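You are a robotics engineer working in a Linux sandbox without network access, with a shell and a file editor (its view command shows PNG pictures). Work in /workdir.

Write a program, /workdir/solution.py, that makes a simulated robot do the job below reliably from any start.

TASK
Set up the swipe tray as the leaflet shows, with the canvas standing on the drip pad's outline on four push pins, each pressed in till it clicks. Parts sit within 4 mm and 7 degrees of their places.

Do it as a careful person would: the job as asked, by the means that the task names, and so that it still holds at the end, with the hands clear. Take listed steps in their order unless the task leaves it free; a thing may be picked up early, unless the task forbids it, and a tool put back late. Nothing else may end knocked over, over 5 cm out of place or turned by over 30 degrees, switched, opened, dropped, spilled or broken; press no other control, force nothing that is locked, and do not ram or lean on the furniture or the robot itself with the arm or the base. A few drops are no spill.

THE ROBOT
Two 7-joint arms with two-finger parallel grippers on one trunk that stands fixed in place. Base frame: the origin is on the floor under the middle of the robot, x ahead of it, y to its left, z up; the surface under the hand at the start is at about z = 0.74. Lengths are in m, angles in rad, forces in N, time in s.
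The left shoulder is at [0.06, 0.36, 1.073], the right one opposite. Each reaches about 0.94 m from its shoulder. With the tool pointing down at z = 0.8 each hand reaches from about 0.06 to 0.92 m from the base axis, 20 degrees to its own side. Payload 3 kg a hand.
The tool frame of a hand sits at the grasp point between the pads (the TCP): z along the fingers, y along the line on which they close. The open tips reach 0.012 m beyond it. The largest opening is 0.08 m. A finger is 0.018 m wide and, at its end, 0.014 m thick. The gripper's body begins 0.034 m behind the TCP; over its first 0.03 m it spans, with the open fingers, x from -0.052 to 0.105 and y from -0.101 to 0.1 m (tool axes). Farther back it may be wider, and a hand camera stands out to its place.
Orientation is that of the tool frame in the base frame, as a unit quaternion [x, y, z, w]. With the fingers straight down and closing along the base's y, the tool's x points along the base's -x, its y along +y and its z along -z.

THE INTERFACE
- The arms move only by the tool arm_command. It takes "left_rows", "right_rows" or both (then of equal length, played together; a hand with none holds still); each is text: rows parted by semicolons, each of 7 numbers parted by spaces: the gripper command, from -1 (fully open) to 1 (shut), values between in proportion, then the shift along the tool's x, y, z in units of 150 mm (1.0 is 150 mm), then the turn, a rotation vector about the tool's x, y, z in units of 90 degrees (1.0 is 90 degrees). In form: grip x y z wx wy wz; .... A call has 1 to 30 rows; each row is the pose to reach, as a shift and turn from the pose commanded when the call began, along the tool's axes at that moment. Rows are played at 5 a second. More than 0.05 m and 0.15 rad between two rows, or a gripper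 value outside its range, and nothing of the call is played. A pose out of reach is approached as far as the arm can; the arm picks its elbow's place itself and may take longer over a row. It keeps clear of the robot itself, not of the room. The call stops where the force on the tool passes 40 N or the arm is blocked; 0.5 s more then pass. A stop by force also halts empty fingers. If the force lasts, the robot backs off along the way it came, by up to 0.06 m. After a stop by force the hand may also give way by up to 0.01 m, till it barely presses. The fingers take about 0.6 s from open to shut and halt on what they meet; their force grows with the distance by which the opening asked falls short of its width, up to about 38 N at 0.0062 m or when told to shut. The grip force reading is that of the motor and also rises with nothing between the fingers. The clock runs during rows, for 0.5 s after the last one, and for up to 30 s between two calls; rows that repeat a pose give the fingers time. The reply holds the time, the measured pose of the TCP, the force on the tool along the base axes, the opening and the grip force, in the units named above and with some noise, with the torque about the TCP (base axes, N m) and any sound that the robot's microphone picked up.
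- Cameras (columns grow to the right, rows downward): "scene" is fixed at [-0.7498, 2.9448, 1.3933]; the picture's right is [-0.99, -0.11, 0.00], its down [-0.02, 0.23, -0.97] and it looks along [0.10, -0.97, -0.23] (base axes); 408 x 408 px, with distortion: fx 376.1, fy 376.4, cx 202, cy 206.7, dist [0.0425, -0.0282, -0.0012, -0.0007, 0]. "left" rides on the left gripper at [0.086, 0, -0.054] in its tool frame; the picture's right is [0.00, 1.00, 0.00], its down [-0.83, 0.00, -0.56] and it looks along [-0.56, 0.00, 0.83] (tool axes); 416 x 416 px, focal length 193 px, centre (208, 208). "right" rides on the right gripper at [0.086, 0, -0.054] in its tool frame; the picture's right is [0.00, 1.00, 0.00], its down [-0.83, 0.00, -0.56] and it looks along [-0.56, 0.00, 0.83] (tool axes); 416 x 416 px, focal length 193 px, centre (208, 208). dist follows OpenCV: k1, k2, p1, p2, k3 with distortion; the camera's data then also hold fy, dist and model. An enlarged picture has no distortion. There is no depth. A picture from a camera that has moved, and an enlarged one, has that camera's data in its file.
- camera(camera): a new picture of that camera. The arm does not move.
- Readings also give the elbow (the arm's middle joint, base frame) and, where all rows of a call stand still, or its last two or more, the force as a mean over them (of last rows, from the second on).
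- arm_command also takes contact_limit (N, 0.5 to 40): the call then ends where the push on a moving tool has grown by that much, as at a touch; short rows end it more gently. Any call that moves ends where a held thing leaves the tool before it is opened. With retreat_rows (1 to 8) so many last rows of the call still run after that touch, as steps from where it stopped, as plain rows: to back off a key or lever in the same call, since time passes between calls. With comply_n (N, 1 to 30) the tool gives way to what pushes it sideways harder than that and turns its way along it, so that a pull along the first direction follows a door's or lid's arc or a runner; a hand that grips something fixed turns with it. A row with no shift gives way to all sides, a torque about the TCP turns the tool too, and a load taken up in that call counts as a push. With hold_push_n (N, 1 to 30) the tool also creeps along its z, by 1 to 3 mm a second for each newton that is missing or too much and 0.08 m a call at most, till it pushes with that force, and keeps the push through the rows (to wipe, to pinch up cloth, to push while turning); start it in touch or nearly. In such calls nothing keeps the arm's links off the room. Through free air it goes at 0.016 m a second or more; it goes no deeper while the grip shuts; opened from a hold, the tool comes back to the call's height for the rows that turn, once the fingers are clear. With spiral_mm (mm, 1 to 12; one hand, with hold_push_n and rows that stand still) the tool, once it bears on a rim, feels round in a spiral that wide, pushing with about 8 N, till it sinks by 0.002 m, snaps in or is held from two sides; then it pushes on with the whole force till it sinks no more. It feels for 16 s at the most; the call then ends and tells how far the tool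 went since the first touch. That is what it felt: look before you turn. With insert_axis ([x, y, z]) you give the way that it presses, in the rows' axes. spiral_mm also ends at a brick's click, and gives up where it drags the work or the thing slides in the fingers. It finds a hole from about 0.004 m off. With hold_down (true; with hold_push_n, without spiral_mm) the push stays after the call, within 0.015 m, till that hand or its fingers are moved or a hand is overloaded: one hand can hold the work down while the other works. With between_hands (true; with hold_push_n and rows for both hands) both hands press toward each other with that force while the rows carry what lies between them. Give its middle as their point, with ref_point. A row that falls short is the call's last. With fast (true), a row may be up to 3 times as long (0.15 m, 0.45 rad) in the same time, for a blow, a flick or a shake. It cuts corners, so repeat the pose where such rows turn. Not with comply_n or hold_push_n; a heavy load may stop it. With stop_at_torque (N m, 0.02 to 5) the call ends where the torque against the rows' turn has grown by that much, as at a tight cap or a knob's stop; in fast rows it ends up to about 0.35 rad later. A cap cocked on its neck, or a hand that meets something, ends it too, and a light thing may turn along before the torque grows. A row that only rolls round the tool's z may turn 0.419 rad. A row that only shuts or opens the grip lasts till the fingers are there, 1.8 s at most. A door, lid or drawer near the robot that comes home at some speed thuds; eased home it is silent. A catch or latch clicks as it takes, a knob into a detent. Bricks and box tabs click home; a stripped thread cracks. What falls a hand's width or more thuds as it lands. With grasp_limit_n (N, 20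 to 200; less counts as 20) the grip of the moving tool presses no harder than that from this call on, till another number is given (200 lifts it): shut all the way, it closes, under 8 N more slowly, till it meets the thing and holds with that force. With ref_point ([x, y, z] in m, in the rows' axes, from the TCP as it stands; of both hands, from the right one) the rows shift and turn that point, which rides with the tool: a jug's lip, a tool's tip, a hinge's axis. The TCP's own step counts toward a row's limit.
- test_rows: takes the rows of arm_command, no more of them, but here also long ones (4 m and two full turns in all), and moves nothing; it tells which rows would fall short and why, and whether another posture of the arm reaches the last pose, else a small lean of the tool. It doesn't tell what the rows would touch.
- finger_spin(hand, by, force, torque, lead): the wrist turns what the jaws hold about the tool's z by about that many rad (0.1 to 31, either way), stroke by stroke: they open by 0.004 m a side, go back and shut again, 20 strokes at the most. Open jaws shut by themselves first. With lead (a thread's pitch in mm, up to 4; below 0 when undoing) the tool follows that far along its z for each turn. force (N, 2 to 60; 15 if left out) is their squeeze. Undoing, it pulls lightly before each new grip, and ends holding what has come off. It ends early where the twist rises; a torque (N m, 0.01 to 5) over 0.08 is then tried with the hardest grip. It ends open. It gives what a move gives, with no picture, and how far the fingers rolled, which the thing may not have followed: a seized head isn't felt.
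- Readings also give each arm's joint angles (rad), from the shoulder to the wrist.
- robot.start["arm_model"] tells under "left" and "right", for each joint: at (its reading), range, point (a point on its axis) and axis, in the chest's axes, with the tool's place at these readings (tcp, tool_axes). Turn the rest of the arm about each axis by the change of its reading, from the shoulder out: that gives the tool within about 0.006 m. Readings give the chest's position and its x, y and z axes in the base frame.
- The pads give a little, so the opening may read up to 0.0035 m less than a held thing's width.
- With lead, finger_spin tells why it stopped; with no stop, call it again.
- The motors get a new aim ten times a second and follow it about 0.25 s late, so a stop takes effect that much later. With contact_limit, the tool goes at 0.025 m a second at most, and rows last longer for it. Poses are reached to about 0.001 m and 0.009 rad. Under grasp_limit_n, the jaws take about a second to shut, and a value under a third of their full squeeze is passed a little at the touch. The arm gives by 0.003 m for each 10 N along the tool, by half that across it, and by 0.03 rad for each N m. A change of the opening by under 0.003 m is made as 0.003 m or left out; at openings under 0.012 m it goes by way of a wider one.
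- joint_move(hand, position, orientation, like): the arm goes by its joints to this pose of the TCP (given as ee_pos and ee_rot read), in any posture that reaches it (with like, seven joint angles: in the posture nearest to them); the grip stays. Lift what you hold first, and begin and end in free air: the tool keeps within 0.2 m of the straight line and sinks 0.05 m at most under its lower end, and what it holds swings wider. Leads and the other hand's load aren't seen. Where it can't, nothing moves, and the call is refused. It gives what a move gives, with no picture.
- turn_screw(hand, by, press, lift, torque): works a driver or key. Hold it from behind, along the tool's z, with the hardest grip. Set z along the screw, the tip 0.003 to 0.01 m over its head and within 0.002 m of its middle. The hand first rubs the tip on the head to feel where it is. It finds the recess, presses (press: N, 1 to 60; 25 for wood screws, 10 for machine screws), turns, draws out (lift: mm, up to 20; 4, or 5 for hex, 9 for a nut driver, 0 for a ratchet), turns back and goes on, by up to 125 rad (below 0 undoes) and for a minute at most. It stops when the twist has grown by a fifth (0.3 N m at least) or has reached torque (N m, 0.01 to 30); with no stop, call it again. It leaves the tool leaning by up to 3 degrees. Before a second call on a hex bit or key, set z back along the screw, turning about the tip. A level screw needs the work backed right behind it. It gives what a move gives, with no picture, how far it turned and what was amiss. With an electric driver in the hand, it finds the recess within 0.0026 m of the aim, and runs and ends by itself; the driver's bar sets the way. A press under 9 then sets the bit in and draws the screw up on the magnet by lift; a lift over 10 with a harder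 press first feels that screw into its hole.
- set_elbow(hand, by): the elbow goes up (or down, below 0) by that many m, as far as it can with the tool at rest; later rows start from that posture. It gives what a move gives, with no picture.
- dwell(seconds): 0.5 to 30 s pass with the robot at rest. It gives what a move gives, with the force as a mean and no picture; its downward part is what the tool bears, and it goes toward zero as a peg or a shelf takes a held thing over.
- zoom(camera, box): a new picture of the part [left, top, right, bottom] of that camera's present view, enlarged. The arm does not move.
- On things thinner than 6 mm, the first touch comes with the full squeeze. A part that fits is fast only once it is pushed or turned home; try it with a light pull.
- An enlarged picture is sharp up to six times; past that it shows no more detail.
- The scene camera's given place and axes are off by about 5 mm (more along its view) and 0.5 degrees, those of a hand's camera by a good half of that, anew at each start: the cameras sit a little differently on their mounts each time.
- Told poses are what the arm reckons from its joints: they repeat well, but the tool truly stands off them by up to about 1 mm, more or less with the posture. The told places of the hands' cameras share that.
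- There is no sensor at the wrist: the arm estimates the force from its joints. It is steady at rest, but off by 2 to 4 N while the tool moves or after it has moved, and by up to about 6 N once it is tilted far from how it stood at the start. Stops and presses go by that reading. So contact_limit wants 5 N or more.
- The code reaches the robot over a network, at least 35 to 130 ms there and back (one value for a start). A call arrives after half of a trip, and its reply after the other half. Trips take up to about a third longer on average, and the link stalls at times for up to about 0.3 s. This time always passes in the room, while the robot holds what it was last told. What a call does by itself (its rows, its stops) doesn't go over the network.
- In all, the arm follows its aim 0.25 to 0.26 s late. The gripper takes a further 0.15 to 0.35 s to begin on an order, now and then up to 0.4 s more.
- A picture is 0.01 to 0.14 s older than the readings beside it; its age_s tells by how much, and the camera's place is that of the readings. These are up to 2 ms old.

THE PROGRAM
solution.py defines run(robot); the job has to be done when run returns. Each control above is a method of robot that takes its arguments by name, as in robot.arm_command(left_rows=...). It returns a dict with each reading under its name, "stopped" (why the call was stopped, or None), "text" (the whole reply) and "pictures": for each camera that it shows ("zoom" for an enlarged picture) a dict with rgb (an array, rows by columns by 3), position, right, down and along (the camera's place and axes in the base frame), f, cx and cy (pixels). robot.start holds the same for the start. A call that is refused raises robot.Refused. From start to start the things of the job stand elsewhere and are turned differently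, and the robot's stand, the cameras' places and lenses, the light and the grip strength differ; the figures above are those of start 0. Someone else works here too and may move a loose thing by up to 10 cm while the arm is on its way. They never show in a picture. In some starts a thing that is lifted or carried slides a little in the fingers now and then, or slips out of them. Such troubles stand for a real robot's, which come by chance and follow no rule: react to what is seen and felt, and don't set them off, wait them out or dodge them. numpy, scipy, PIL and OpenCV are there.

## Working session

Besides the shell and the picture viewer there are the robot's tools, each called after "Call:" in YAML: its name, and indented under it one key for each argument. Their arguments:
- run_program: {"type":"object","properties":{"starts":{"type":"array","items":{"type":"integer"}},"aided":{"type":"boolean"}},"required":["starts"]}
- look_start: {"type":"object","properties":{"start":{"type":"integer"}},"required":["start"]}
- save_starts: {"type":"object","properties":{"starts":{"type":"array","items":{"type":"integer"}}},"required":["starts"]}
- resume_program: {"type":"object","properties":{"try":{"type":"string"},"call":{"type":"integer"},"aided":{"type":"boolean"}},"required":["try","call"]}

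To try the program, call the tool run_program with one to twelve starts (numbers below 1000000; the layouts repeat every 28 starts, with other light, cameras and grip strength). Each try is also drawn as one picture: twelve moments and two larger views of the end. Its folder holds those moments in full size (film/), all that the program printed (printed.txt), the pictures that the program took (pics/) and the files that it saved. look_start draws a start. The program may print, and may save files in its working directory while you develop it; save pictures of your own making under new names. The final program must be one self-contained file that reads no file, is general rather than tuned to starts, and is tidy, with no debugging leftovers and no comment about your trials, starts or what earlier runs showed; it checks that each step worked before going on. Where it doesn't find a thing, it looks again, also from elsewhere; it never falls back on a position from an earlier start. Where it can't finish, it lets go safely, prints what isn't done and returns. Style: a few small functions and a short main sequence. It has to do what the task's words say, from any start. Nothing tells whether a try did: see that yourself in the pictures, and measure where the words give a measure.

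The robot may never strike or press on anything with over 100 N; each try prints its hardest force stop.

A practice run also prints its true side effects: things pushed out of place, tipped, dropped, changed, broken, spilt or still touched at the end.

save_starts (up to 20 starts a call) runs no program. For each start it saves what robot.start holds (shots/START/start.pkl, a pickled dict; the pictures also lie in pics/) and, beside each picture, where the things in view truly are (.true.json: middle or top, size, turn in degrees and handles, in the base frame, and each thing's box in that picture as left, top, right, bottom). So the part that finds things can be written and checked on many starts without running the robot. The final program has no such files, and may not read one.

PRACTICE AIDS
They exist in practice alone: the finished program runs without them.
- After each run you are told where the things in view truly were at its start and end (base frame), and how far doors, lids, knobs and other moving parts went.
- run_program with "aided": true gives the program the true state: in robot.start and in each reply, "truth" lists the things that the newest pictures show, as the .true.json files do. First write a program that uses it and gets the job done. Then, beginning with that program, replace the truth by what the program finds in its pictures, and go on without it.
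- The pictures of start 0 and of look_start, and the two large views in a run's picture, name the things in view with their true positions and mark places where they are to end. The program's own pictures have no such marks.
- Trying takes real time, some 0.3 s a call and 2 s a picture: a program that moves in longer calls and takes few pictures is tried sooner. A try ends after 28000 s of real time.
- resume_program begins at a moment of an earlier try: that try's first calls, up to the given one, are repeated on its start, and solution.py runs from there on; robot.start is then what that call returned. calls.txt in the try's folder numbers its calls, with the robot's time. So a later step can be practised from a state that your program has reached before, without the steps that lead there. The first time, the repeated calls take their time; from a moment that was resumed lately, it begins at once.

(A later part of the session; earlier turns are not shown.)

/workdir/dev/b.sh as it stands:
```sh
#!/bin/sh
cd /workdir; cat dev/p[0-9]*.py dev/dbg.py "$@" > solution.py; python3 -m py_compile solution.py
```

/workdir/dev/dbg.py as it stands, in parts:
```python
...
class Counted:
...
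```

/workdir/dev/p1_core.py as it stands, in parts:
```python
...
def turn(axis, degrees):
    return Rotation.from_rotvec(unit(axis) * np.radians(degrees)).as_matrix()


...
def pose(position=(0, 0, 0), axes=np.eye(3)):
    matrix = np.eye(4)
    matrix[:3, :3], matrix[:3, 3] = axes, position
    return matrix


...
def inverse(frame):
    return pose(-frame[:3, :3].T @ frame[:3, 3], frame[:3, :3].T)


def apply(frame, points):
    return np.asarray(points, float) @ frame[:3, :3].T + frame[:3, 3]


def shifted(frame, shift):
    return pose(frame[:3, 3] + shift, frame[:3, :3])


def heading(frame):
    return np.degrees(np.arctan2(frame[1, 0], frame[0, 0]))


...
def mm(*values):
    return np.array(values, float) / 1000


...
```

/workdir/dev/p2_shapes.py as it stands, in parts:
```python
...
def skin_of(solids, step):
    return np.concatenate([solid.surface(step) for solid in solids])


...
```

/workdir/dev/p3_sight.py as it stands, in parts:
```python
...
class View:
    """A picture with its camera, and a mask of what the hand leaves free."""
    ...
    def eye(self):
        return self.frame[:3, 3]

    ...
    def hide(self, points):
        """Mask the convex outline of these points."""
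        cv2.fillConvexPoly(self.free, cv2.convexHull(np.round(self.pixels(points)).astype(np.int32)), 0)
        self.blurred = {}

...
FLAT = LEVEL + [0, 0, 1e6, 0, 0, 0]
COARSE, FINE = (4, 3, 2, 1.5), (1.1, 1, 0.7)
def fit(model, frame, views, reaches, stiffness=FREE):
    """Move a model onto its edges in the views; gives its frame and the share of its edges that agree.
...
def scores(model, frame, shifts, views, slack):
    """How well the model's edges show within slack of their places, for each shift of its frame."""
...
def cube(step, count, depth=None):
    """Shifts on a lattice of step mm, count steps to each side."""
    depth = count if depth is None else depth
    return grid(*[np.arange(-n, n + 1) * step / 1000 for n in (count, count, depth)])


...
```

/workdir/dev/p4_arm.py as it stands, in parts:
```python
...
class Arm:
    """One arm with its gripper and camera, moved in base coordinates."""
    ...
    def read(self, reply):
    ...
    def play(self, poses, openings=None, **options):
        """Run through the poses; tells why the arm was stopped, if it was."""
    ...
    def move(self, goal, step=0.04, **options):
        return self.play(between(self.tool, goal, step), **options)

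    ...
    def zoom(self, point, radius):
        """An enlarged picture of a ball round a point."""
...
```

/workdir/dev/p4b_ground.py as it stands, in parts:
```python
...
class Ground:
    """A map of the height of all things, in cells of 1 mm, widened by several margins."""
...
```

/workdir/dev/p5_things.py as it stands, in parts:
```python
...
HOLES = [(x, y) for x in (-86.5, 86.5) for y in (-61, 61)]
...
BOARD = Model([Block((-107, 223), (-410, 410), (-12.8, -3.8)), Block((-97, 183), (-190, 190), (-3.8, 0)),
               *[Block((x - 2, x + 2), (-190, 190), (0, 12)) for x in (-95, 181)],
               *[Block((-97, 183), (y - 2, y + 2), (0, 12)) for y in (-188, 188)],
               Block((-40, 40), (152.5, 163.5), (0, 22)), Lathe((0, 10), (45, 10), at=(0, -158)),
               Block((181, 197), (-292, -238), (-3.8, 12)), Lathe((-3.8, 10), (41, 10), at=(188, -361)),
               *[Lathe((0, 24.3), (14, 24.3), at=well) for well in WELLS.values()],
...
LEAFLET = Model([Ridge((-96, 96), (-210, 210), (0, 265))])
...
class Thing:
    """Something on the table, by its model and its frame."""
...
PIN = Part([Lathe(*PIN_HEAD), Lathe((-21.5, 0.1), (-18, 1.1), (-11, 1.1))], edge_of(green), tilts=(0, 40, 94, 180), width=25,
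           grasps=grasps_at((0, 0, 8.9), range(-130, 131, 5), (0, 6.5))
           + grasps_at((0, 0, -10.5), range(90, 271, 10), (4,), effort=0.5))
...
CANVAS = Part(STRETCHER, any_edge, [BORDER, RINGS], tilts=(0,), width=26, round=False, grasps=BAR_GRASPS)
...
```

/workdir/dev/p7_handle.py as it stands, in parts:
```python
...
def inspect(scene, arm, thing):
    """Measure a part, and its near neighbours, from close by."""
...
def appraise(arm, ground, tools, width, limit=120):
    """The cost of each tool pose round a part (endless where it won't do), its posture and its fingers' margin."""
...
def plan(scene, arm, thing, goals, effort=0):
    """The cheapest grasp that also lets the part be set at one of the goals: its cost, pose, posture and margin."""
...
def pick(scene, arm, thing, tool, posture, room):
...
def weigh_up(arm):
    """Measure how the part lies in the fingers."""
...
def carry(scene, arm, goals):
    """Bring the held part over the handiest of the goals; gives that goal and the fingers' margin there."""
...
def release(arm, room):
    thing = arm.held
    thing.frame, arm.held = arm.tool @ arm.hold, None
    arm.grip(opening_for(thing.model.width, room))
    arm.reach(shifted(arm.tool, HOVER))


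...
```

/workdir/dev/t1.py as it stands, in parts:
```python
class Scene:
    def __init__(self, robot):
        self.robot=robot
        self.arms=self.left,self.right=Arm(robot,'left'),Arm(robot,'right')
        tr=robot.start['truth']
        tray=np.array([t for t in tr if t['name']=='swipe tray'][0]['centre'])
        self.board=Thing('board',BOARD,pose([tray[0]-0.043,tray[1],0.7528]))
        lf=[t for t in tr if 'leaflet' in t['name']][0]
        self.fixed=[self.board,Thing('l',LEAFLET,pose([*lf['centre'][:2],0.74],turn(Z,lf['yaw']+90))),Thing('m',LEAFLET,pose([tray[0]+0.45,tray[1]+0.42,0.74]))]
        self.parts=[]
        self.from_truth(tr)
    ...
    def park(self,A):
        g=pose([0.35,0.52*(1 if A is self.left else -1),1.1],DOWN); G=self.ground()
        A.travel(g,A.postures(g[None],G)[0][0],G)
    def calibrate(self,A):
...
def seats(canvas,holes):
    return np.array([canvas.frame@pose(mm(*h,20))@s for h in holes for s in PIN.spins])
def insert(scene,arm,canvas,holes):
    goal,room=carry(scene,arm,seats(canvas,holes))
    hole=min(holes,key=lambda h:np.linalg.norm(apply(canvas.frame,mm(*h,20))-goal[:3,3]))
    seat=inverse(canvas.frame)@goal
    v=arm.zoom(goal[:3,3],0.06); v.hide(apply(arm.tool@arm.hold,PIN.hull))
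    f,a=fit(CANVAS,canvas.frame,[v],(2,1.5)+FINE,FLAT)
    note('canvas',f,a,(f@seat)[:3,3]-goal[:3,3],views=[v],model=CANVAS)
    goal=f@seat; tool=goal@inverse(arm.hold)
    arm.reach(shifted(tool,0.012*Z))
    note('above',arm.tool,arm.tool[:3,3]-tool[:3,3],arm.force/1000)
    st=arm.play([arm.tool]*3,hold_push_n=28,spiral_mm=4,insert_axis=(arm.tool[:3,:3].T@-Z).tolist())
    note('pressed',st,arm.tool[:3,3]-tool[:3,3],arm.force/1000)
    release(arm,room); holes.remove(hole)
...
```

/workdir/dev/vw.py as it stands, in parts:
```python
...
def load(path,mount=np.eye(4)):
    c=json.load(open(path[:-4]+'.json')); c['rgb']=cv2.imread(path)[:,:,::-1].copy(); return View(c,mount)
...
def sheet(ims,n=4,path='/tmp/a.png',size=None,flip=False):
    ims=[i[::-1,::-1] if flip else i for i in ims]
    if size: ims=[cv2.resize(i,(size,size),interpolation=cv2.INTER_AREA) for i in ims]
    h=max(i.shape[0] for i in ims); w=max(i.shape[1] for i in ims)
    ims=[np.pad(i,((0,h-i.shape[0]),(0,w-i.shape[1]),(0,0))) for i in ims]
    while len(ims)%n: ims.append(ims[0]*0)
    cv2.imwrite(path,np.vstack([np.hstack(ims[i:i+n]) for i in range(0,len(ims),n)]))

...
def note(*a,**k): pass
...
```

View /tmp/a.png

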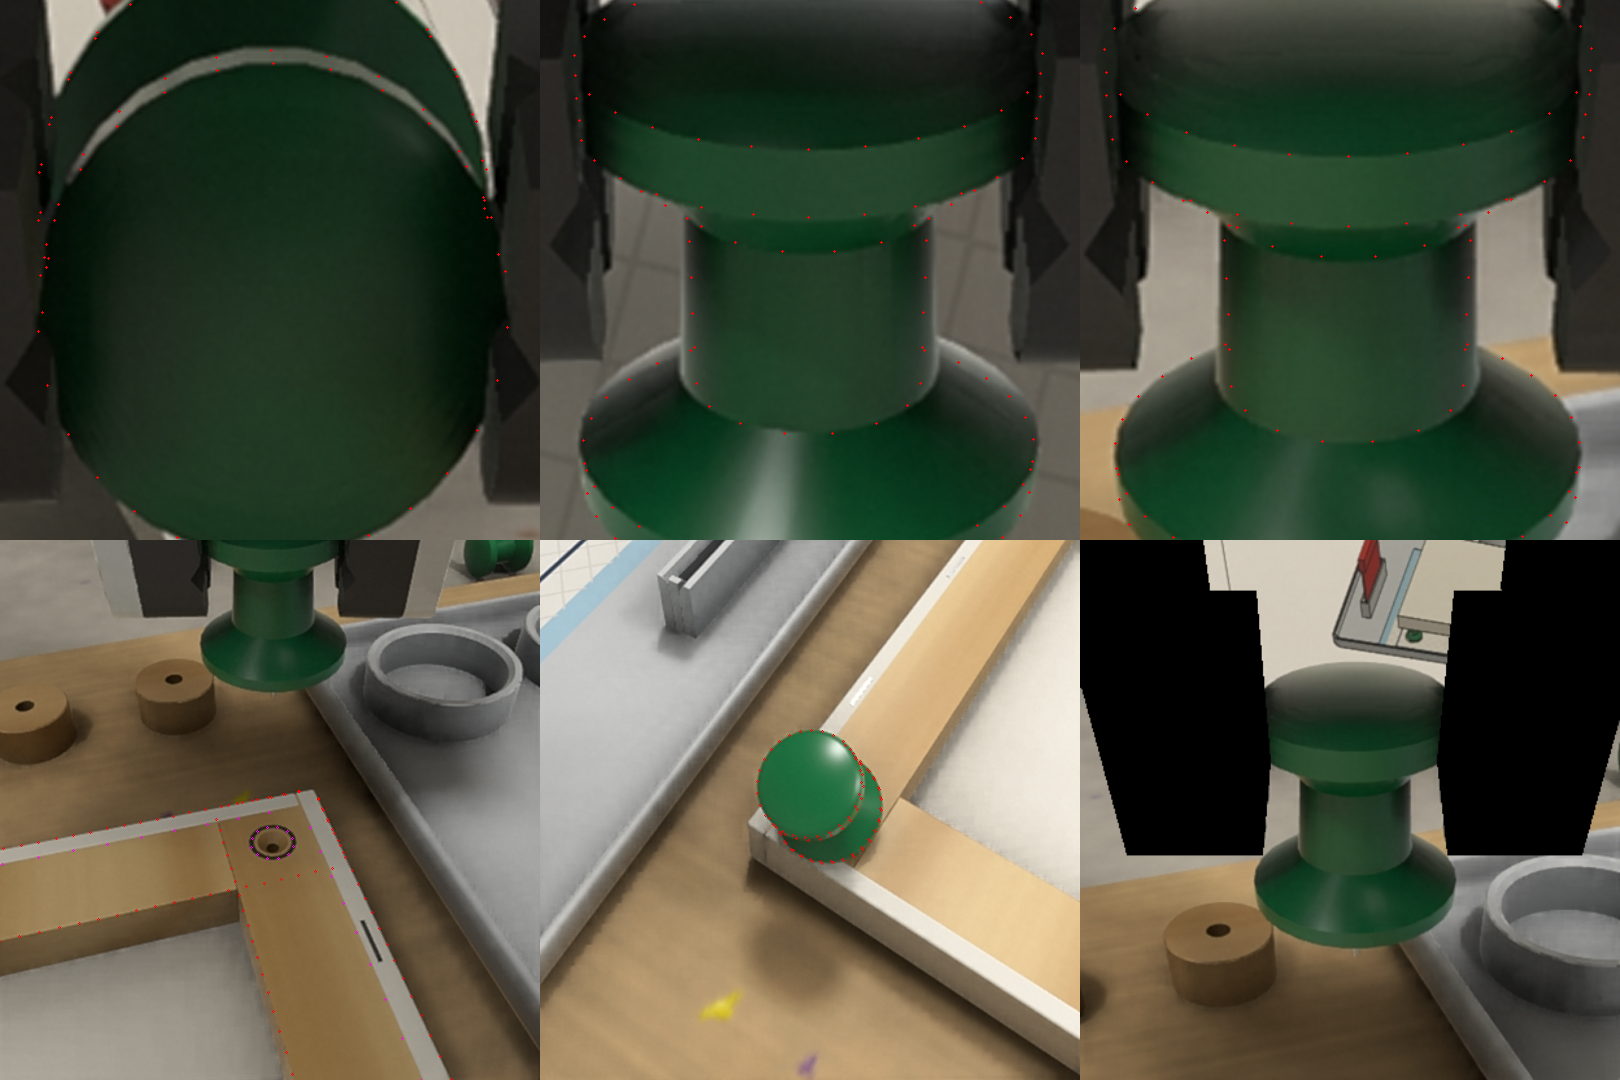

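```bash
cd /workdir; python3 - <<'E'
s=open('dev/t1.py').read()
s=s.replace("tray[0]+0.45,tray[1]+0.42","tray[0]+0.5,tray[1]+0.52")
open('dev/stub.py','w').write(s[:s.index("def insert(")])
open('dev/t2.py','w').write('''
def insert(scene,arm,canvas,holes,offs):
    goal,room=carry(scene,arm,seats(canvas,holes))
    hole=min(holes,key=lambda h:np.linalg.norm(apply(canvas.frame,mm(*h,20))-goal[:3,3]))
    seat=inverse(canvas.frame)@goal
    for off in offs:
        v=arm.zoom(goal[:3,3],0.06); v.hide(apply(arm.tool@arm.hold,PIN.hull))
        f,a=fit(CANVAS,canvas.frame,[v],(2,1.5)+FINE,FLAT)
        note('canvas',f,a,(f@seat)[:3,3]-goal[:3,3]); canvas.frame=f
        goal=f@seat; tool=goal@inverse(arm.hold); tool=tool@pose(mm(*off,0))
        arm.move(shifted(tool,0.02*Z)); arm.move(shifted(tool,0.013*Z)); arm.play([shifted(tool,0.012*Z)]*2)
        rel=lambda: (inverse(tool)@arm.tool)[:3,3]
        F=lambda: tool[:3,:3].T@arm.force/1000
        note('OFF',off,'above',rel(),F())
        st=arm.move(shifted(tool,0.003*Z),step=0.002,contact_limit=10)
        note('   pushed',st,rel(),F())
        if off is offs[-1]: break
        arm.move(shifted(arm.tool,0.012*Z)); arm.move(shifted(tool,0.04*Z))
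        weigh_up(arm)
    st=arm.play([arm.tool]*10,hold_push_n=30)
    note('pressed',st,rel(),F())
    release(arm,room); holes.remove(hole)
def run(robot):
    robot=Counted(robot)
    scene=Scene(robot); L=scene.left
    scene.park(scene.right); scene.calibrate(L)
    canvas=[p for p in scene.parts if p.model is CANVAS][0]
    holes=list(HOLES)
    pitch=np.degrees(np.arccos(-PIN.grasps[:,2,2].clip(-1,1)))
    pins=[p for p in scene.parts if p.model is PIN and p.tilt<5]
    inspect(scene,L,canvas)
    for pin,offs in zip(pins,([(0,0),(0.8,0),(-0.8,0),(1.6,0),(-1.6,0),(2.5,0),(0,0.01)],[(0,0),(0,0.8),(0,-0.8),(0,1.6),(0,-1.6),(0,2.5),(0,0.01)])):
        inspect(scene,L,pin)
        cost,*g=plan(scene,L,pin,seats(canvas,holes),np.where(pitch<3,0,np.inf))
        pick(scene,L,pin,*g); insert(scene,L,canvas,holes,offs); inspect(scene,L,pin)
''')
E
dev/b.sh dev/stub.py dev/t2.py
```

```text
(no output)
```

Call:
run_program:
  starts: [13]
  aided: true

```text
start 13: the program crashed; ended at 95 s after 82 calls; force stops 0; side effects: none; picture: runs/014_start13/film.png
truly, at the start (base frame, m): small blank canvas middle [0.44, 0.27, 0.757], turned 0.0 degrees; white paint pot middle [0.54, -0.295, 0.771], turned -90.0 degrees; copper paint pot middle [0.457, -0.313, 0.771], turned 164.0 degrees; teal paint pot middle [0.6, -0.493, 0.762], turned 171.0 degrees; umber paint pot middle [0.455, -0.39, 0.771], turned -90.0 degrees; swipe card middle [0.617, -0.3, 0.787], turned 0.0 degrees; dotting stylus middle [0.615, -0.396, 0.814], turned -90.0 degrees; giant push pin middle [0.627, 0.363, 0.761], turned 52.0 degrees; giant push pin middle [0.595, 0.293, 0.768], turned -90.0 degrees; giant push pin middle [0.595, 0.246, 0.768], turned -90.0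 degrees; giant push pin middle [0.613, 0.194, 0.767], turned 43.0 degrees; swipe tray leaflet middle [0.788, -0.085, 0.873], turned -94.0 degrees; swipe tray middle [0.47, -0.035, 0.773], turned -90.0 degrees; swipe board middle [0.485, -0.035, 0.767], turned -90.0 degrees
truly, at the end (base frame, m): small blank canvas middle [0.442, 0.273, 0.757], turned -1.0 degrees; white paint pot middle [0.54, -0.295, 0.771], turned -90.0 degrees; copper paint pot middle [0.457, -0.313, 0.771], turned 164.0 degrees; teal paint pot middle [0.6, -0.493, 0.762], turned 171.0 degrees; navy paint pot middle [0.366, -0.367, 0.771], turned 135.0 degrees; umber paint pot middle [0.455, -0.39, 0.771], turned -90.0 degrees; yellow paint pot middle [0.336, -0.49, 0.761], turned -179.0 degrees; swipe card middle [0.617, -0.3, 0.787], turned 0.0 degrees; dotting stylus middle [0.615, -0.396, 0.814], turned -90.0 degrees; giant push pin middle [0.627, 0.363, 0.761], turned 52.0 degrees; giant push pin middle [0.53, 0.332, 0.773], turned -79.0 degrees; giant push pin middle [0.595, 0.246, 0.768], turned -90.0 degrees; giant push pin middle [0.641, 0.196, 0.761], turned 3.0 degrees; swipe tray middle [0.47, -0.035, 0.773], turned -90.0 degrees; swipe board middle [0.485, -0.035, 0.767], turned -90.0 degrees
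Traceback (most recent call last):
  File "solution.py", line 1001, in run
    pick(scene,L,pin,*g); insert(scene,L,canvas,holes,offs); inspect(scene,L,pin)
                          ~~~~~~^^^^^^^^^^^^^^^^^^^^^^^^^^^
  File "solution.py", line 988, in insert
    release(arm,room); holes.remove(hole)
    ~~~~~~~^^^^^^^^^^
  File "solution.py", line 889, in release
    arm.reach(shifted(arm.tool, HOVER))
    ~~~~~~~~~^^^^^^^^^^^^^^^^^^^^^^^^^^
  File "solution.py", line 591, in reach
    raise Trouble(f"the {self.side} hand was held up: {self.reply['stopped']}")
<run_path>.Trouble: the left hand was held up: None
```

```bash
cd /workdir; cat runs/014_start13/log.txt | cut -c1-200
```

```text
c9 cal [-0.4, 1.1, -4.0, -1.0, 3.8, -8.9] [426.3 -35.6 753.5 | tilt 0.0 dir 63.2 yaw 0.2] 
c13 inspect small blank canvas [439.0 269.5 757.5 | tilt 0.2 dir 25.8 yaw 0.3] 0.7916 #0
c17 inspect giant push pin [594.4 292.6 773.8 | tilt 0.7 dir 126.7 yaw 0.0] 0.6468 #1
c17 inspect giant push pin [594.5 245.7 773.9 | tilt 0.5 dir 92.4 yaw -0.0] 0.6853 #2
c20 confirm giant push pin [594.2 292.9 773.8 | tilt 0.7 dir 126.7 yaw 0.0] 0.7578 [-0.2, 0.4, -0.0] #3
c22 gripped giant push pin [0.3 -0.1 9.1 | tilt 179.9 dir -96.2 yaw 135.0] 0.0206 8 
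c24 in hand giant push pin [0.9 -0.0 9.3 | tilt 179.8 dir -164.4 yaw 180.0] 0.821 [-0.6, 0.1, -0.3, -0.8, 3.4, 0.4] #4
c26 in hand giant push pin [0.6 -0.0 9.3 | tilt 179.8 dir -119.3 yaw 180.0] 0.7914 [0.3, -0.0, 0.0, 2.1, -1.9, -0.3] #5
c27 canvas [439.5 269.5 757.5 | tilt 0.2 dir 25.8 yaw 0.1] 0.7093 [0.7, -0.2, -0.0] 
c30 OFF (0, 0) above [-0.6, 0.3, -11.5] [0.9, 1.8, -1.1] 
c31     arm_command ["stopped in row 5 (left hand): the force on the tool changed by as much as was asked; the commanded pose now lies on the row's line, as far along as the tool got"] 
c31    pushed stopped in row 5 (left hand): the force on the tool changed by as much as was asked; the commanded pose now lies on the row's line, as far along as the tool got [0.3, 0.4, -6.2] [1.0, 0.
c34 in hand giant push pin [0.8 -0.0 9.5 | tilt 179.7 dir 175.4 yaw -180.0] 0.7447 [-0.1, 0.0, -0.2, -3.6, 4.2, -0.2] #6
c35 canvas [440.3 271.4 757.5 | tilt 0.2 dir 25.8 yaw 0.1] 0.08557 [0.8, 1.9, -0.0] 
c38 OFF (0.8, 0) above [0.1, -0.2, -11.8] [0.7, 0.4, 0.2] 
c39     arm_command ["stopped in row 5 (left hand): the force on the tool changed by as much as was asked; the commanded pose now lies on the row's line, as far along as the tool got"] 
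c39    pushed stopped in row 5 (left hand): the force on the tool changed by as much as was asked; the commanded pose now lies on the row's line, as far along as the tool got [-0.6, -0.0, -6.1] [0.6, 
c42 in hand giant push pin [0.9 -0.1 9.4 | tilt 179.8 dir -108.4 yaw 180.0] 0.7557 [-0.1, -0.1, 0.0, 3.5, -5.0, 0.3] #7
c43 canvas [439.1 274.9 757.5 | tilt 0.2 dir 25.8 yaw -2.1] 0.1136 [1.0, 0.2, -0.0] 
c46 OFF (-0.8, 0) above [-0.3, 0.1, -11.3] [-0.3, -0.4, 0.2] 
c47     arm_command ["stopped in row 5 (left hand): the force on the tool changed by as much as was asked; the commanded pose now lies on the row's line, as far along as the tool got"] 
c47    pushed stopped in row 5 (left hand): the force on the tool changed by as much as was asked; the commanded pose now lies on the row's line, as far along as the tool got [-0.6, 0.2, -6.3] [1.2, 1
c50 in hand giant push pin [0.9 0.2 9.3 | tilt 179.8 dir -127.2 yaw 179.8] 0.7418 [-0.0, 0.3, 0.2, -0.0, 1.2, 3.1] #8
c51 canvas [438.4 276.6 757.5 | tilt 0.2 dir 25.8 yaw -3.1] 0.1331 [0.3, 0.1, -0.0] 
c54 OFF (1.6, 0) above [0.9, 0.3, -11.5] [-0.1, 1.1, 0.2] 
c55    pushed None [-0.5, -0.4, -6.3] [2.2, -1.5, -6.7] 
c58 in hand giant push pin [0.7 -0.3 9.3 | tilt 179.7 dir -112.2 yaw 179.9] 0.7364 [0.1, -0.5, 0.0, 1.7, -0.3, -2.3] #9
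c59 canvas [437.3 277.1 757.5 | tilt 0.2 dir 25.8 yaw -3.5] 0.1346 [-0.8, -0.0, 0.0] 
c62 OFF (-1.6, 0) above [-0.5, -0.2, -11.8] [1.2, 0.7, 0.5] 
c63    pushed None [-0.6, -0.0, -6.6] [1.5, -0.9, -5.4] 
c66 in hand giant push pin [0.9 0.3 9.1 | tilt 179.8 dir -171.0 yaw 180.0] 0.7501 [-0.2, 0.5, 0.2, -4.2, 0.8, -0.3] #10
c67 canvas [438.9 276.5 757.5 | tilt 0.2 dir 25.8 yaw -3.0] 0.1316 [1.2, 0.2, -0.0] 
c70 OFF (2.5, 0) above [0.3, 0.5, -12.2] [0.3, -0.2, 0.1] 
c71     arm_command ["stopped in row 5 (left hand): the force on the tool changed by as much as was asked; the commanded pose now lies on the row's line, as far along as the tool got"] 
c71    pushed stopped in row 5 (left hand): the force on the tool changed by as much as was asked; the commanded pose now lies on the row's line, as far along as the tool got [0.1, 0.1, -6.7] [-0.8, -
c74 in hand giant push pin [1.3 -0.2 8.9 | tilt 179.7 dir -142.7 yaw -179.9] 0.7522 [-0.4, -0.5, 0.1, 2.5, 1.1, -1.9] #11
c75 canvas [436.3 278.8 757.5 | tilt 0.2 dir 25.8 yaw -4.7] 0.1229 [-1.0, -0.3, 0.0] 
c78 OFF (0, 0.01) above [0.1, -0.2, -11.3] [1.0, -0.9, 0.3] 
c79    pushed None [-0.2, 0.0, -6.8] [3.6, -0.5, -7.6] 
c80     arm_command ['heard: snap'] 
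c80 pressed None [-0.8, 0.5, -0.7] [8.0, -2.7, -27.7] 
```

```bash
cd /workdir
cat > dev/layouts.py <<'E'
from dev.vw import *
def truth(n):
    seen={}
    for f in sorted(glob.glob(f'shots/{n}/pics/*.true.json')):
        for t in json.load(open(f))['things']: seen[(t['name'],tuple(t['centre']))]=t
    return list(seen.values())
if __name__=='__main__':
  out={}
  for n in range(28):
    tr=truth(n); v=View(pickle.load(open(f'shots/{n}/start.pkl','rb'))['pictures']['left'],np.eye(4))
    fr=[]
    for t in tr:
        if 'pin' not in t['name']: continue
        c=np.array(t['centre']); best=None
        for h in range(0,360,6) if t['tilt']%180 else [0]:
            A=turn(Z,h)@turn(Y,t['tilt']); f=pose(c+0.005*A[:,2],A)
            s=scores(PIN,f,cube(1,7,0),[v],0.0015).max()
            if best is None or s>best[0]: best=s,f
        fr.append(best[1])
    out[n]=(tr,fr); print(n,[(t['tilt']) for t in tr if 'pin' in t['name']],[t['centre'] for t in tr if 'mailer' in t['name']],end='; ')
  pickle.dump(out,open('/workdir/dev/layouts.pkl','wb'))
E
python3 - < dev/layouts.py
cat > /tmp/e.py <<'E'
from dev.vw import *
L=pickle.load(open('dev/layouts.pkl','rb'))
class Rb: pass
def scene(n):
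    tr,fr=L[n]
    tray=[t for t in tr if t['name']=='swipe tray'][0]['centre']; lf=[t for t in tr if t['name']=='swipe tray leaflet'][0]; c=[t for t in tr if 'canvas' in t['name']][0]
    return [Thing('b',BOARD,pose([tray[0]-0.043,tray[1],0.7528])),Thing('l',LEAFLET,pose([*lf['centre'][:2],0.74],turn(Z,lf['yaw']+90))),Thing('c',CANVAS,pose(c['centre'],turn(Z,c['yaw'])))]+[Thing('p',PIN,f) for f in fr]
print()
for n in range(28):
    th=scene(n); G=Ground(th,0.74); r=Rb(); r.start=pickle.load(open(f'shots/{n}/start.pkl','rb')); A=Arm(r,'left')
    row=[]
    for p in th[3:]:
        tools=p.frame@PIN.spins[:,None]@PIN.grasps
        c,q,room=appraise(A,G,tools,0.025)
        cap=PIN.effort<0.45
        row.append('%3d:%d/%d'%(round(p.tilt),(room*np.isfinite(c))[:,cap].max(),(room*np.isfinite(c))[:,~cap].max()))
    print(n,*row,'canvas',np.round((th[2].place-th[0].place)[:2]*1000),round(heading(th[2].frame)))
E
python3 - < /tmp/e.py
```

```text
0 [94, 94, 94, 180] []; 1 [180, 0, 94, 180] []; 2 [94, 94, 94, 94] []; 3 [94, 94, 94, 94] []; 4 [94, 94, 94, 180] []; 5 [94, 66, 94, 94] []; 6 [94, 94, 94, 94] []; 7 [94, 94, 94, 180] []; 8 [0, 94, 66, 94] []; 9 [94, 94, 94, 94] []; 10 [94, 94, 0, 94] []; 11 [180, 94, 94, 94] []; 12 [94, 94, 94, 94] []; 13 [94, 0, 0, 90] []; 14 [94, 180, 94, 94] []; 15 [94, 94, 94, 66] []; 16 [180, 94, 94, 94] []; 17 [94, 94, 180, 180] []; 18 [66, 94, 94, 180] []; 19 [94, 97, 94, 94] []; 20 [94, 94, 94, 94] []; 21 [94, 94, 94, 94] []; 22 [94, 94, 94, 180] []; 23 [39, 66, 94, 94] []; 24 [180, 94, 94, 94] []; 25 [94, 94, 94, 96] []; 26 [94, 94, 180, 94] []; 27 [97, 94, 94, 0] []; 
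0  94:0/4  94:8/4  94:4/0 180:0/8 canvas [ 13. 305.] 0
1 180:0/8   0:8/0  94:4/0 180:0/8 canvas [ 10. 345.] -76
2  94:8/8  94:0/0  94:0/0  94:2/8 canvas [  3. 292.] 177
3  94:0/0  94:8/8  94:8/4  94:2/4 canvas [ -6. 383.] -100
4  94:2/0  94:8/8  94:0/0 180:0/4 canvas [ 35. 350.] -177
5  94:0/4  66:8/0  94:8/8  94:0/0 canvas [ 11. 341.] -60
6  94:0/0  94:0/4  94:0/2  94:8/8 canvas [-60. 313.] -95
7  94:8/8  94:0/0  94:0/0 180:0/8 canvas [ 20. 355.] -21Traceback (most recent call last):
  File "<stdin>", line 10, in <module>
  File "<stdin>", line 6, in scene
IndexError: list index out of range
```

```bash
cd /workdir; cat > dev/lay.py <<'E'
from dev.vw import *
L=pickle.load(open('dev/layouts.pkl','rb'))
class Rb: pass
def scene(n):
    tr,fr=L[n]
    tray=[t for t in tr if t['name']=='swipe tray'][0]['centre']; lf=([t for t in tr if t['name']=='swipe tray leaflet']+[dict(centre=[tray[0]+0.32,tray[1]-0.02],yaw=-90)])[0]; c=[t for t in tr if 'canvas' in t['name']][0]
    return [Thing('b',BOARD,pose([tray[0]-0.043,tray[1],0.7528])),Thing('l',LEAFLET,pose([*lf['centre'][:2],0.74],turn(Z,lf['yaw']+90))),Thing('c',CANVAS,pose(c['centre'],turn(Z,c['yaw'])))]+[Thing('p',PIN,f) for f in fr]
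def arm(n,side='left'):
    r=Rb(); r.start=pickle.load(open(f'shots/{n}/start.pkl','rb')); return Arm(r,side)
def topview(th,c,half=0.06,k=2):
    n=int(2*half*1000); H=np.full((n,n),0.74)
    for t in th:
        P=apply(t.frame,t.model.skin if t.model.radius>0.05 else skin_of(t.model.solids,0.0005)); i=((P[:,:2]-c[:2]+half)*1000).astype(int); ok=((i>=0)&(i<n)).all(1)
        h=np.full((n,n),0.74); np.maximum.at(h,(i[ok,0],i[ok,1]),P[ok,2])
        if t.model.radius>0.05: h=cv2.morphologyEx(h,cv2.MORPH_CLOSE,np.ones((3,3)))
        H=np.maximum(H,h)
    return cv2.resize(cv2.applyColorMap(np.clip((H[::-1,::-1]-0.74)/0.04*255,0,255).astype(np.uint8),cv2.COLORMAP_TURBO),None,fx=k,fy=k,interpolation=0)
E
cat > /tmp/e.py <<'E'
from dev.lay import *
ims=[]
for n in range(28):
    th=scene(n); G=Ground(th,0.74); A=arm(n)
    for p in th[3:]:
        tools=p.frame@PIN.spins[:,None]@PIN.grasps
        c,q,room=appraise(A,G,tools,0.025)
        if not np.isfinite(c).any():
            im=topview(th,p.place,0.05); cv2.putText(im,'%d t%d'%(n,p.tilt),(3,15),0,0.5,(255,255,255)); ims.append(im)
print(len(ims)); sheet(ims,8)
E
python3 - < /tmp/e.py
```

```text
33
```

View /tmp/a.png

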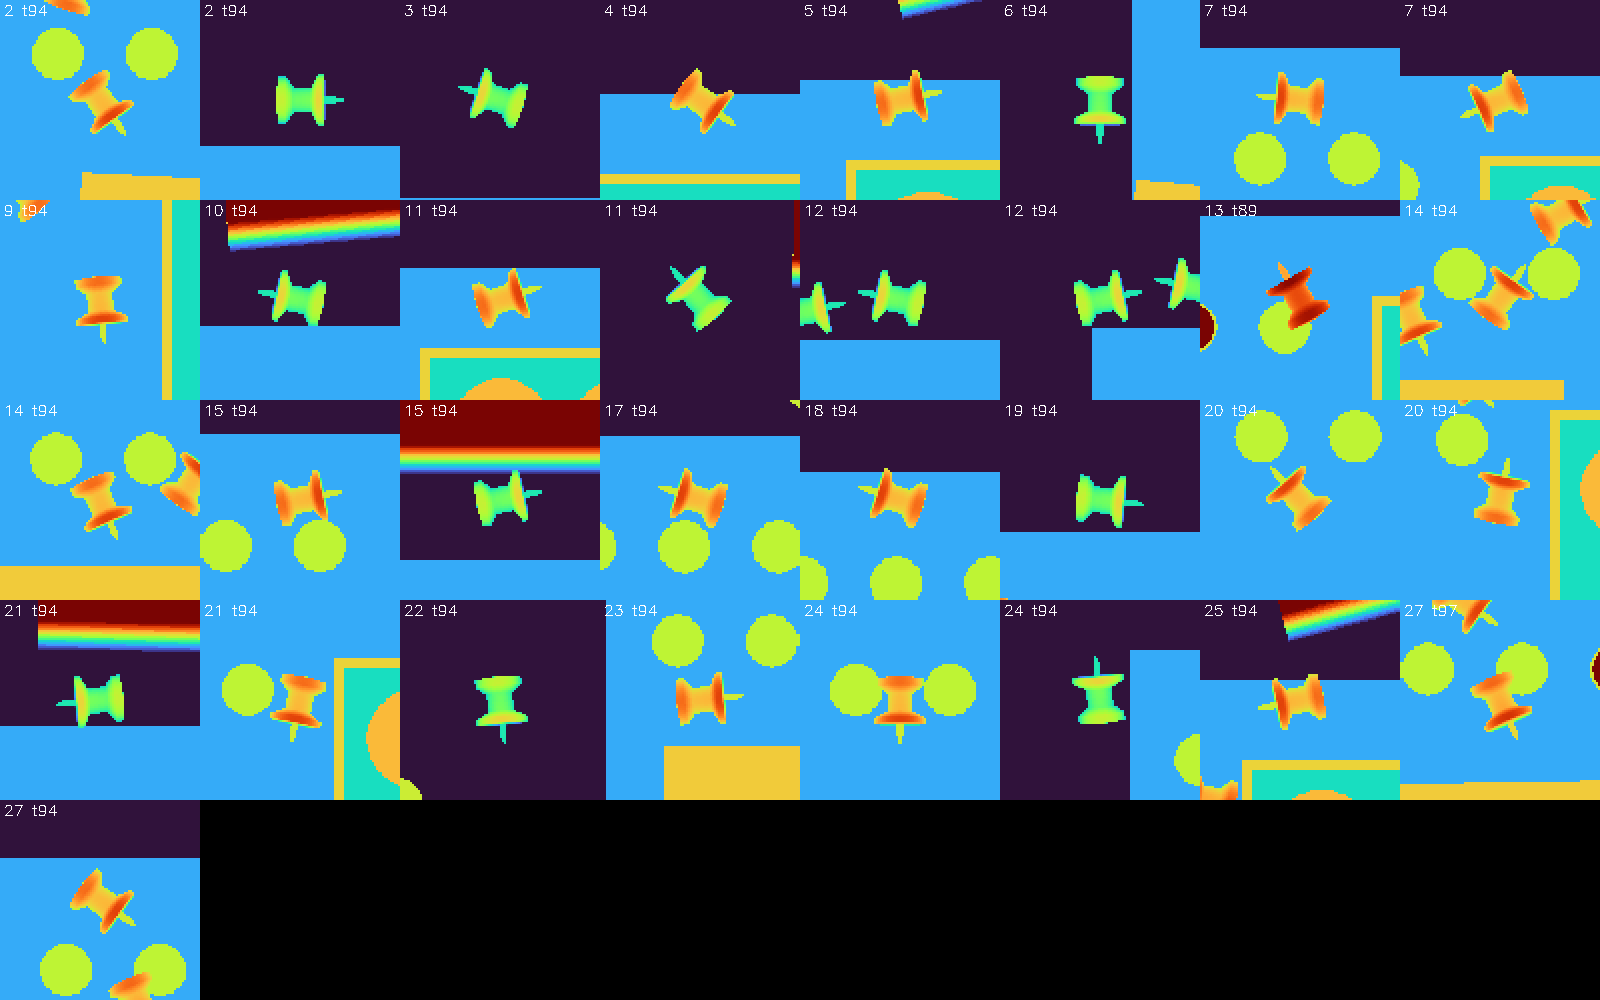

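```bash
cd /workdir; wc -l dev/*.py; cat dev/b.sh; cat dev/p1_core.py dev/p2_shapes.py
```

```text
   47 dev/base.py
   43 dev/cal0.py
   34 dev/dbg.py
   17 dev/lay.py
   21 dev/layouts.py
   87 dev/p1_core.py
  102 dev/p2_shapes.py
  234 dev/p3_sight.py
  168 dev/p4_arm.py
   52 dev/p4b_ground.py
  107 dev/p5_things.py
  147 dev/p7_handle.py
   35 dev/stub.py
   79 dev/t1.py
   35 dev/t2.py
   56 dev/vw.py
 1264 total
#!/bin/sh
cd /workdir; cat dev/p[0-9]*.py dev/dbg.py "$@" > solution.py; python3 -m py_compile solution.py
"""Set up the swipe tray: pins into the canvas, canvas onto the pad, pots, card and stylus."""
import functools
import itertools

import cv2
import numpy as np
from scipy import ndimage, optimize, spatial
from scipy.spatial.transform import Rotation

X, Y, Z = np.eye(3)
DOWN = np.diag([-1.0, 1.0, -1.0])


# ---------------------------------------------------------------- geometry

class Trouble(Exception):
    """A step went otherwise than planned."""


def unit(v):
    v = np.asarray(v, float)
    return v / np.maximum(np.linalg.norm(v, axis=-1, keepdims=True), 1e-12)


def turn(axis, degrees):
    return Rotation.from_rotvec(unit(axis) * np.radians(degrees)).as_matrix()


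def angle(a, b):
    return np.degrees(np.arccos(np.clip(unit(a) @ unit(b), -1, 1)))


def pose(position=(0, 0, 0), axes=np.eye(3)):
    matrix = np.eye(4)
    matrix[:3, :3], matrix[:3, 3] = axes, position
    return matrix


def twist(values):
    """The pose given by a shift and a rotation vector."""
    return pose(values[:3], Rotation.from_rotvec(values[3:6]).as_matrix())


def untwist(frame):
    return np.r_[frame[:3, 3], Rotation.from_matrix(frame[:3, :3]).as_rotvec()]


def inverse(frame):
    return pose(-frame[:3, :3].T @ frame[:3, 3], frame[:3, :3].T)


def apply(frame, points):
    return np.asarray(points, float) @ frame[:3, :3].T + frame[:3, 3]


def shifted(frame, shift):
    return pose(frame[:3, 3] + shift, frame[:3, :3])


def heading(frame):
    return np.degrees(np.arctan2(frame[1, 0], frame[0, 0]))


def between(start, end, step=0.04, degrees=7.5):
    """Poses along the straight way from start (left out) to end."""
    way = untwist(inverse(start) @ end)
    count = max(np.linalg.norm(way[:3]) / step, np.degrees(np.linalg.norm(way[3:])) / degrees, 1)
    return [start @ twist(way * part) for part in np.linspace(0, 1, int(np.ceil(count)) + 1)[1:]]


def mm(*values):
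    return np.array(values, float) / 1000


def aligning(source, target):
    """The least rotation that takes one direction to another."""
    return Rotation.align_vectors([target], [source])[0].as_matrix()


def grid(*ranges):
    return np.stack(np.meshgrid(*ranges, indexing="ij"), -1).reshape(-1, len(ranges))


def spaced(low, high, step):
    return np.linspace(low, high, int(np.ceil((high - low) / step - 1e-6)) + 1)


# ---------------------------------------------------------------- shapes (given in mm)

class Block:
    """A box, by its extent along x, y and z."""

    def __init__(self, *spans):
        self.low, self.high = mm(*spans).T

    def holds(self, points):
        return np.all((points > self.low) & (points < self.high), -1)

    def surface(self, step):
        sides = [spaced(low, high, step) for low, high in zip(self.low, self.high)]
        return np.concatenate([grid(*sides[:k], sides[k][[0, -1]], *sides[k + 1:]) for k in range(3)])

    def curves(self, eye):
        ends = list(zip(self.low, self.high))
        lines = [grid(*ends[:k], spaced(*ends[k], 0.004)[1:-1], *ends[k + 1:]) for k in range(3)]
        return np.concatenate(lines), np.repeat(np.eye(3), [len(line) for line in lines], 0)


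class Ridge(Block):
    """A box that narrows along x to a ridge at its top."""

    def surface(self, step):
        points = super().surface(step)
        points[:, 0] *= 1 - points[:, 2] / self.high[2]
        return points


class Lathe:
    """A solid of revolution about z, by heights and radii."""

    def __init__(self, *profile, at=(0, 0)):
        self.heights, self.radii = mm(*profile).T
        self.at = mm(*at, 0)

    def holds(self, points):
        points = points - self.at
        return np.hypot(points[..., 0], points[..., 1]) < np.interp(points[..., 2], self.heights, self.radii, -1, -1)

    def surface(self, step):
        corners = np.c_[np.r_[0, self.radii, 0], np.r_[self.heights[0], self.heights, self.heights[-1]]]
        profile = np.concatenate([a + np.outer(spaced(0, 1, step / (np.linalg.norm(b - a) + 1e-9)), b - a)
                                  for a, b in zip(corners, corners[1:])])
        return self.at + np.concatenate([ring(r, h, int(6.3 * r / step) + 3)[0] for r, h in profile])

    def curves(self, eye):
        """The rims, and the lines along which the flanks turn away from the eye."""
        eye = eye - self.at
        found = [ring(r, h, int(2600 * r)) for r, h in zip(self.radii, self.heights)]
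        for h, rise, r, flare in zip(self.heights, np.diff(self.heights), self.radii, np.diff(self.radii)):
            cosine = (r + flare / rise * (eye[2] - h)) / np.hypot(eye[0], eye[1])
            parts = spaced(0, 1, 0.002 / np.hypot(rise, flare))[1:-1, None]
            for sign in (-1, 1) if abs(cosine) < 1 else ():
                bearing = np.arctan2(eye[1], eye[0]) + sign * np.arccos(cosine)
                out = np.array([np.cos(bearing), np.sin(bearing), 0])
                line = flare * out + rise * Z
                found.append((r * out + h * Z + parts * line, unit(line) + 0 * parts))
        points, tangents = map(np.concatenate, zip(*found))
        return points + self.at, tangents


def ring(radius, height, count, at=(0, 0)):
    """Points on a level circle with their tangents, clockwise from above."""
    bearing = np.linspace(0, 2 * np.pi, count, endpoint=False)
    out = np.c_[np.cos(bearing), np.sin(bearing), 0 * bearing]
    return radius * out + [*at, height], np.cross(out, Z)


def polygon(corners, step=0.008):
    """Points along a closed line with their tangents."""
    corners = np.asarray(corners, float)
    sides = [(a + np.outer(spaced(0, 1, step / np.linalg.norm(b - a))[1:-1], b - a), unit(b - a))
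             for a, b in zip(corners, np.roll(corners, -1, 0))]
    return np.concatenate([p for p, _ in sides]), np.concatenate([t + 0 * p for p, t in sides])


def rectangle(xs, ys, height, step=0.008):
    return polygon(mm(*[(xs[i], ys[j], height) for i, j in ((0, 0), (0, 1), (1, 1), (1, 0))]), step)


def joined(*curves):
    return tuple(map(np.concatenate, zip(*curves)))


def skin_of(solids, step):
    return np.concatenate([solid.surface(step) for solid in solids])


def hand_blocks(opening):
    """The gripper in its tool frame: the fingers first, then the body with its cameras."""
    fingers = []
    for inner, outer, wide, zs in ((0, 15, 9, (-8, 11.3)), (5, 21, 10, (-17, -8)), (10, 26.5, 11, (-37, -17))):
        inner, outer = inner + 500 * opening, outer + 500 * opening
        fingers += [Block((-wide, wide), ys, zs) for ys in ((inner, outer), (-outer, -inner))]
    body = [Block((-21, 21), (-104, 104), (-115, -36)), Block((-52, -28), (-17, 17), (-86, -48)),
            Block((20, 80), (-6, 6), (-102, -70)), Block((76, 99), (-14, 14), (-86, -52)),
            Block((99, 111), (-14, 14), (-82, -63)), Lathe((-265, 50), (-110, 46))]
    return fingers, body
```

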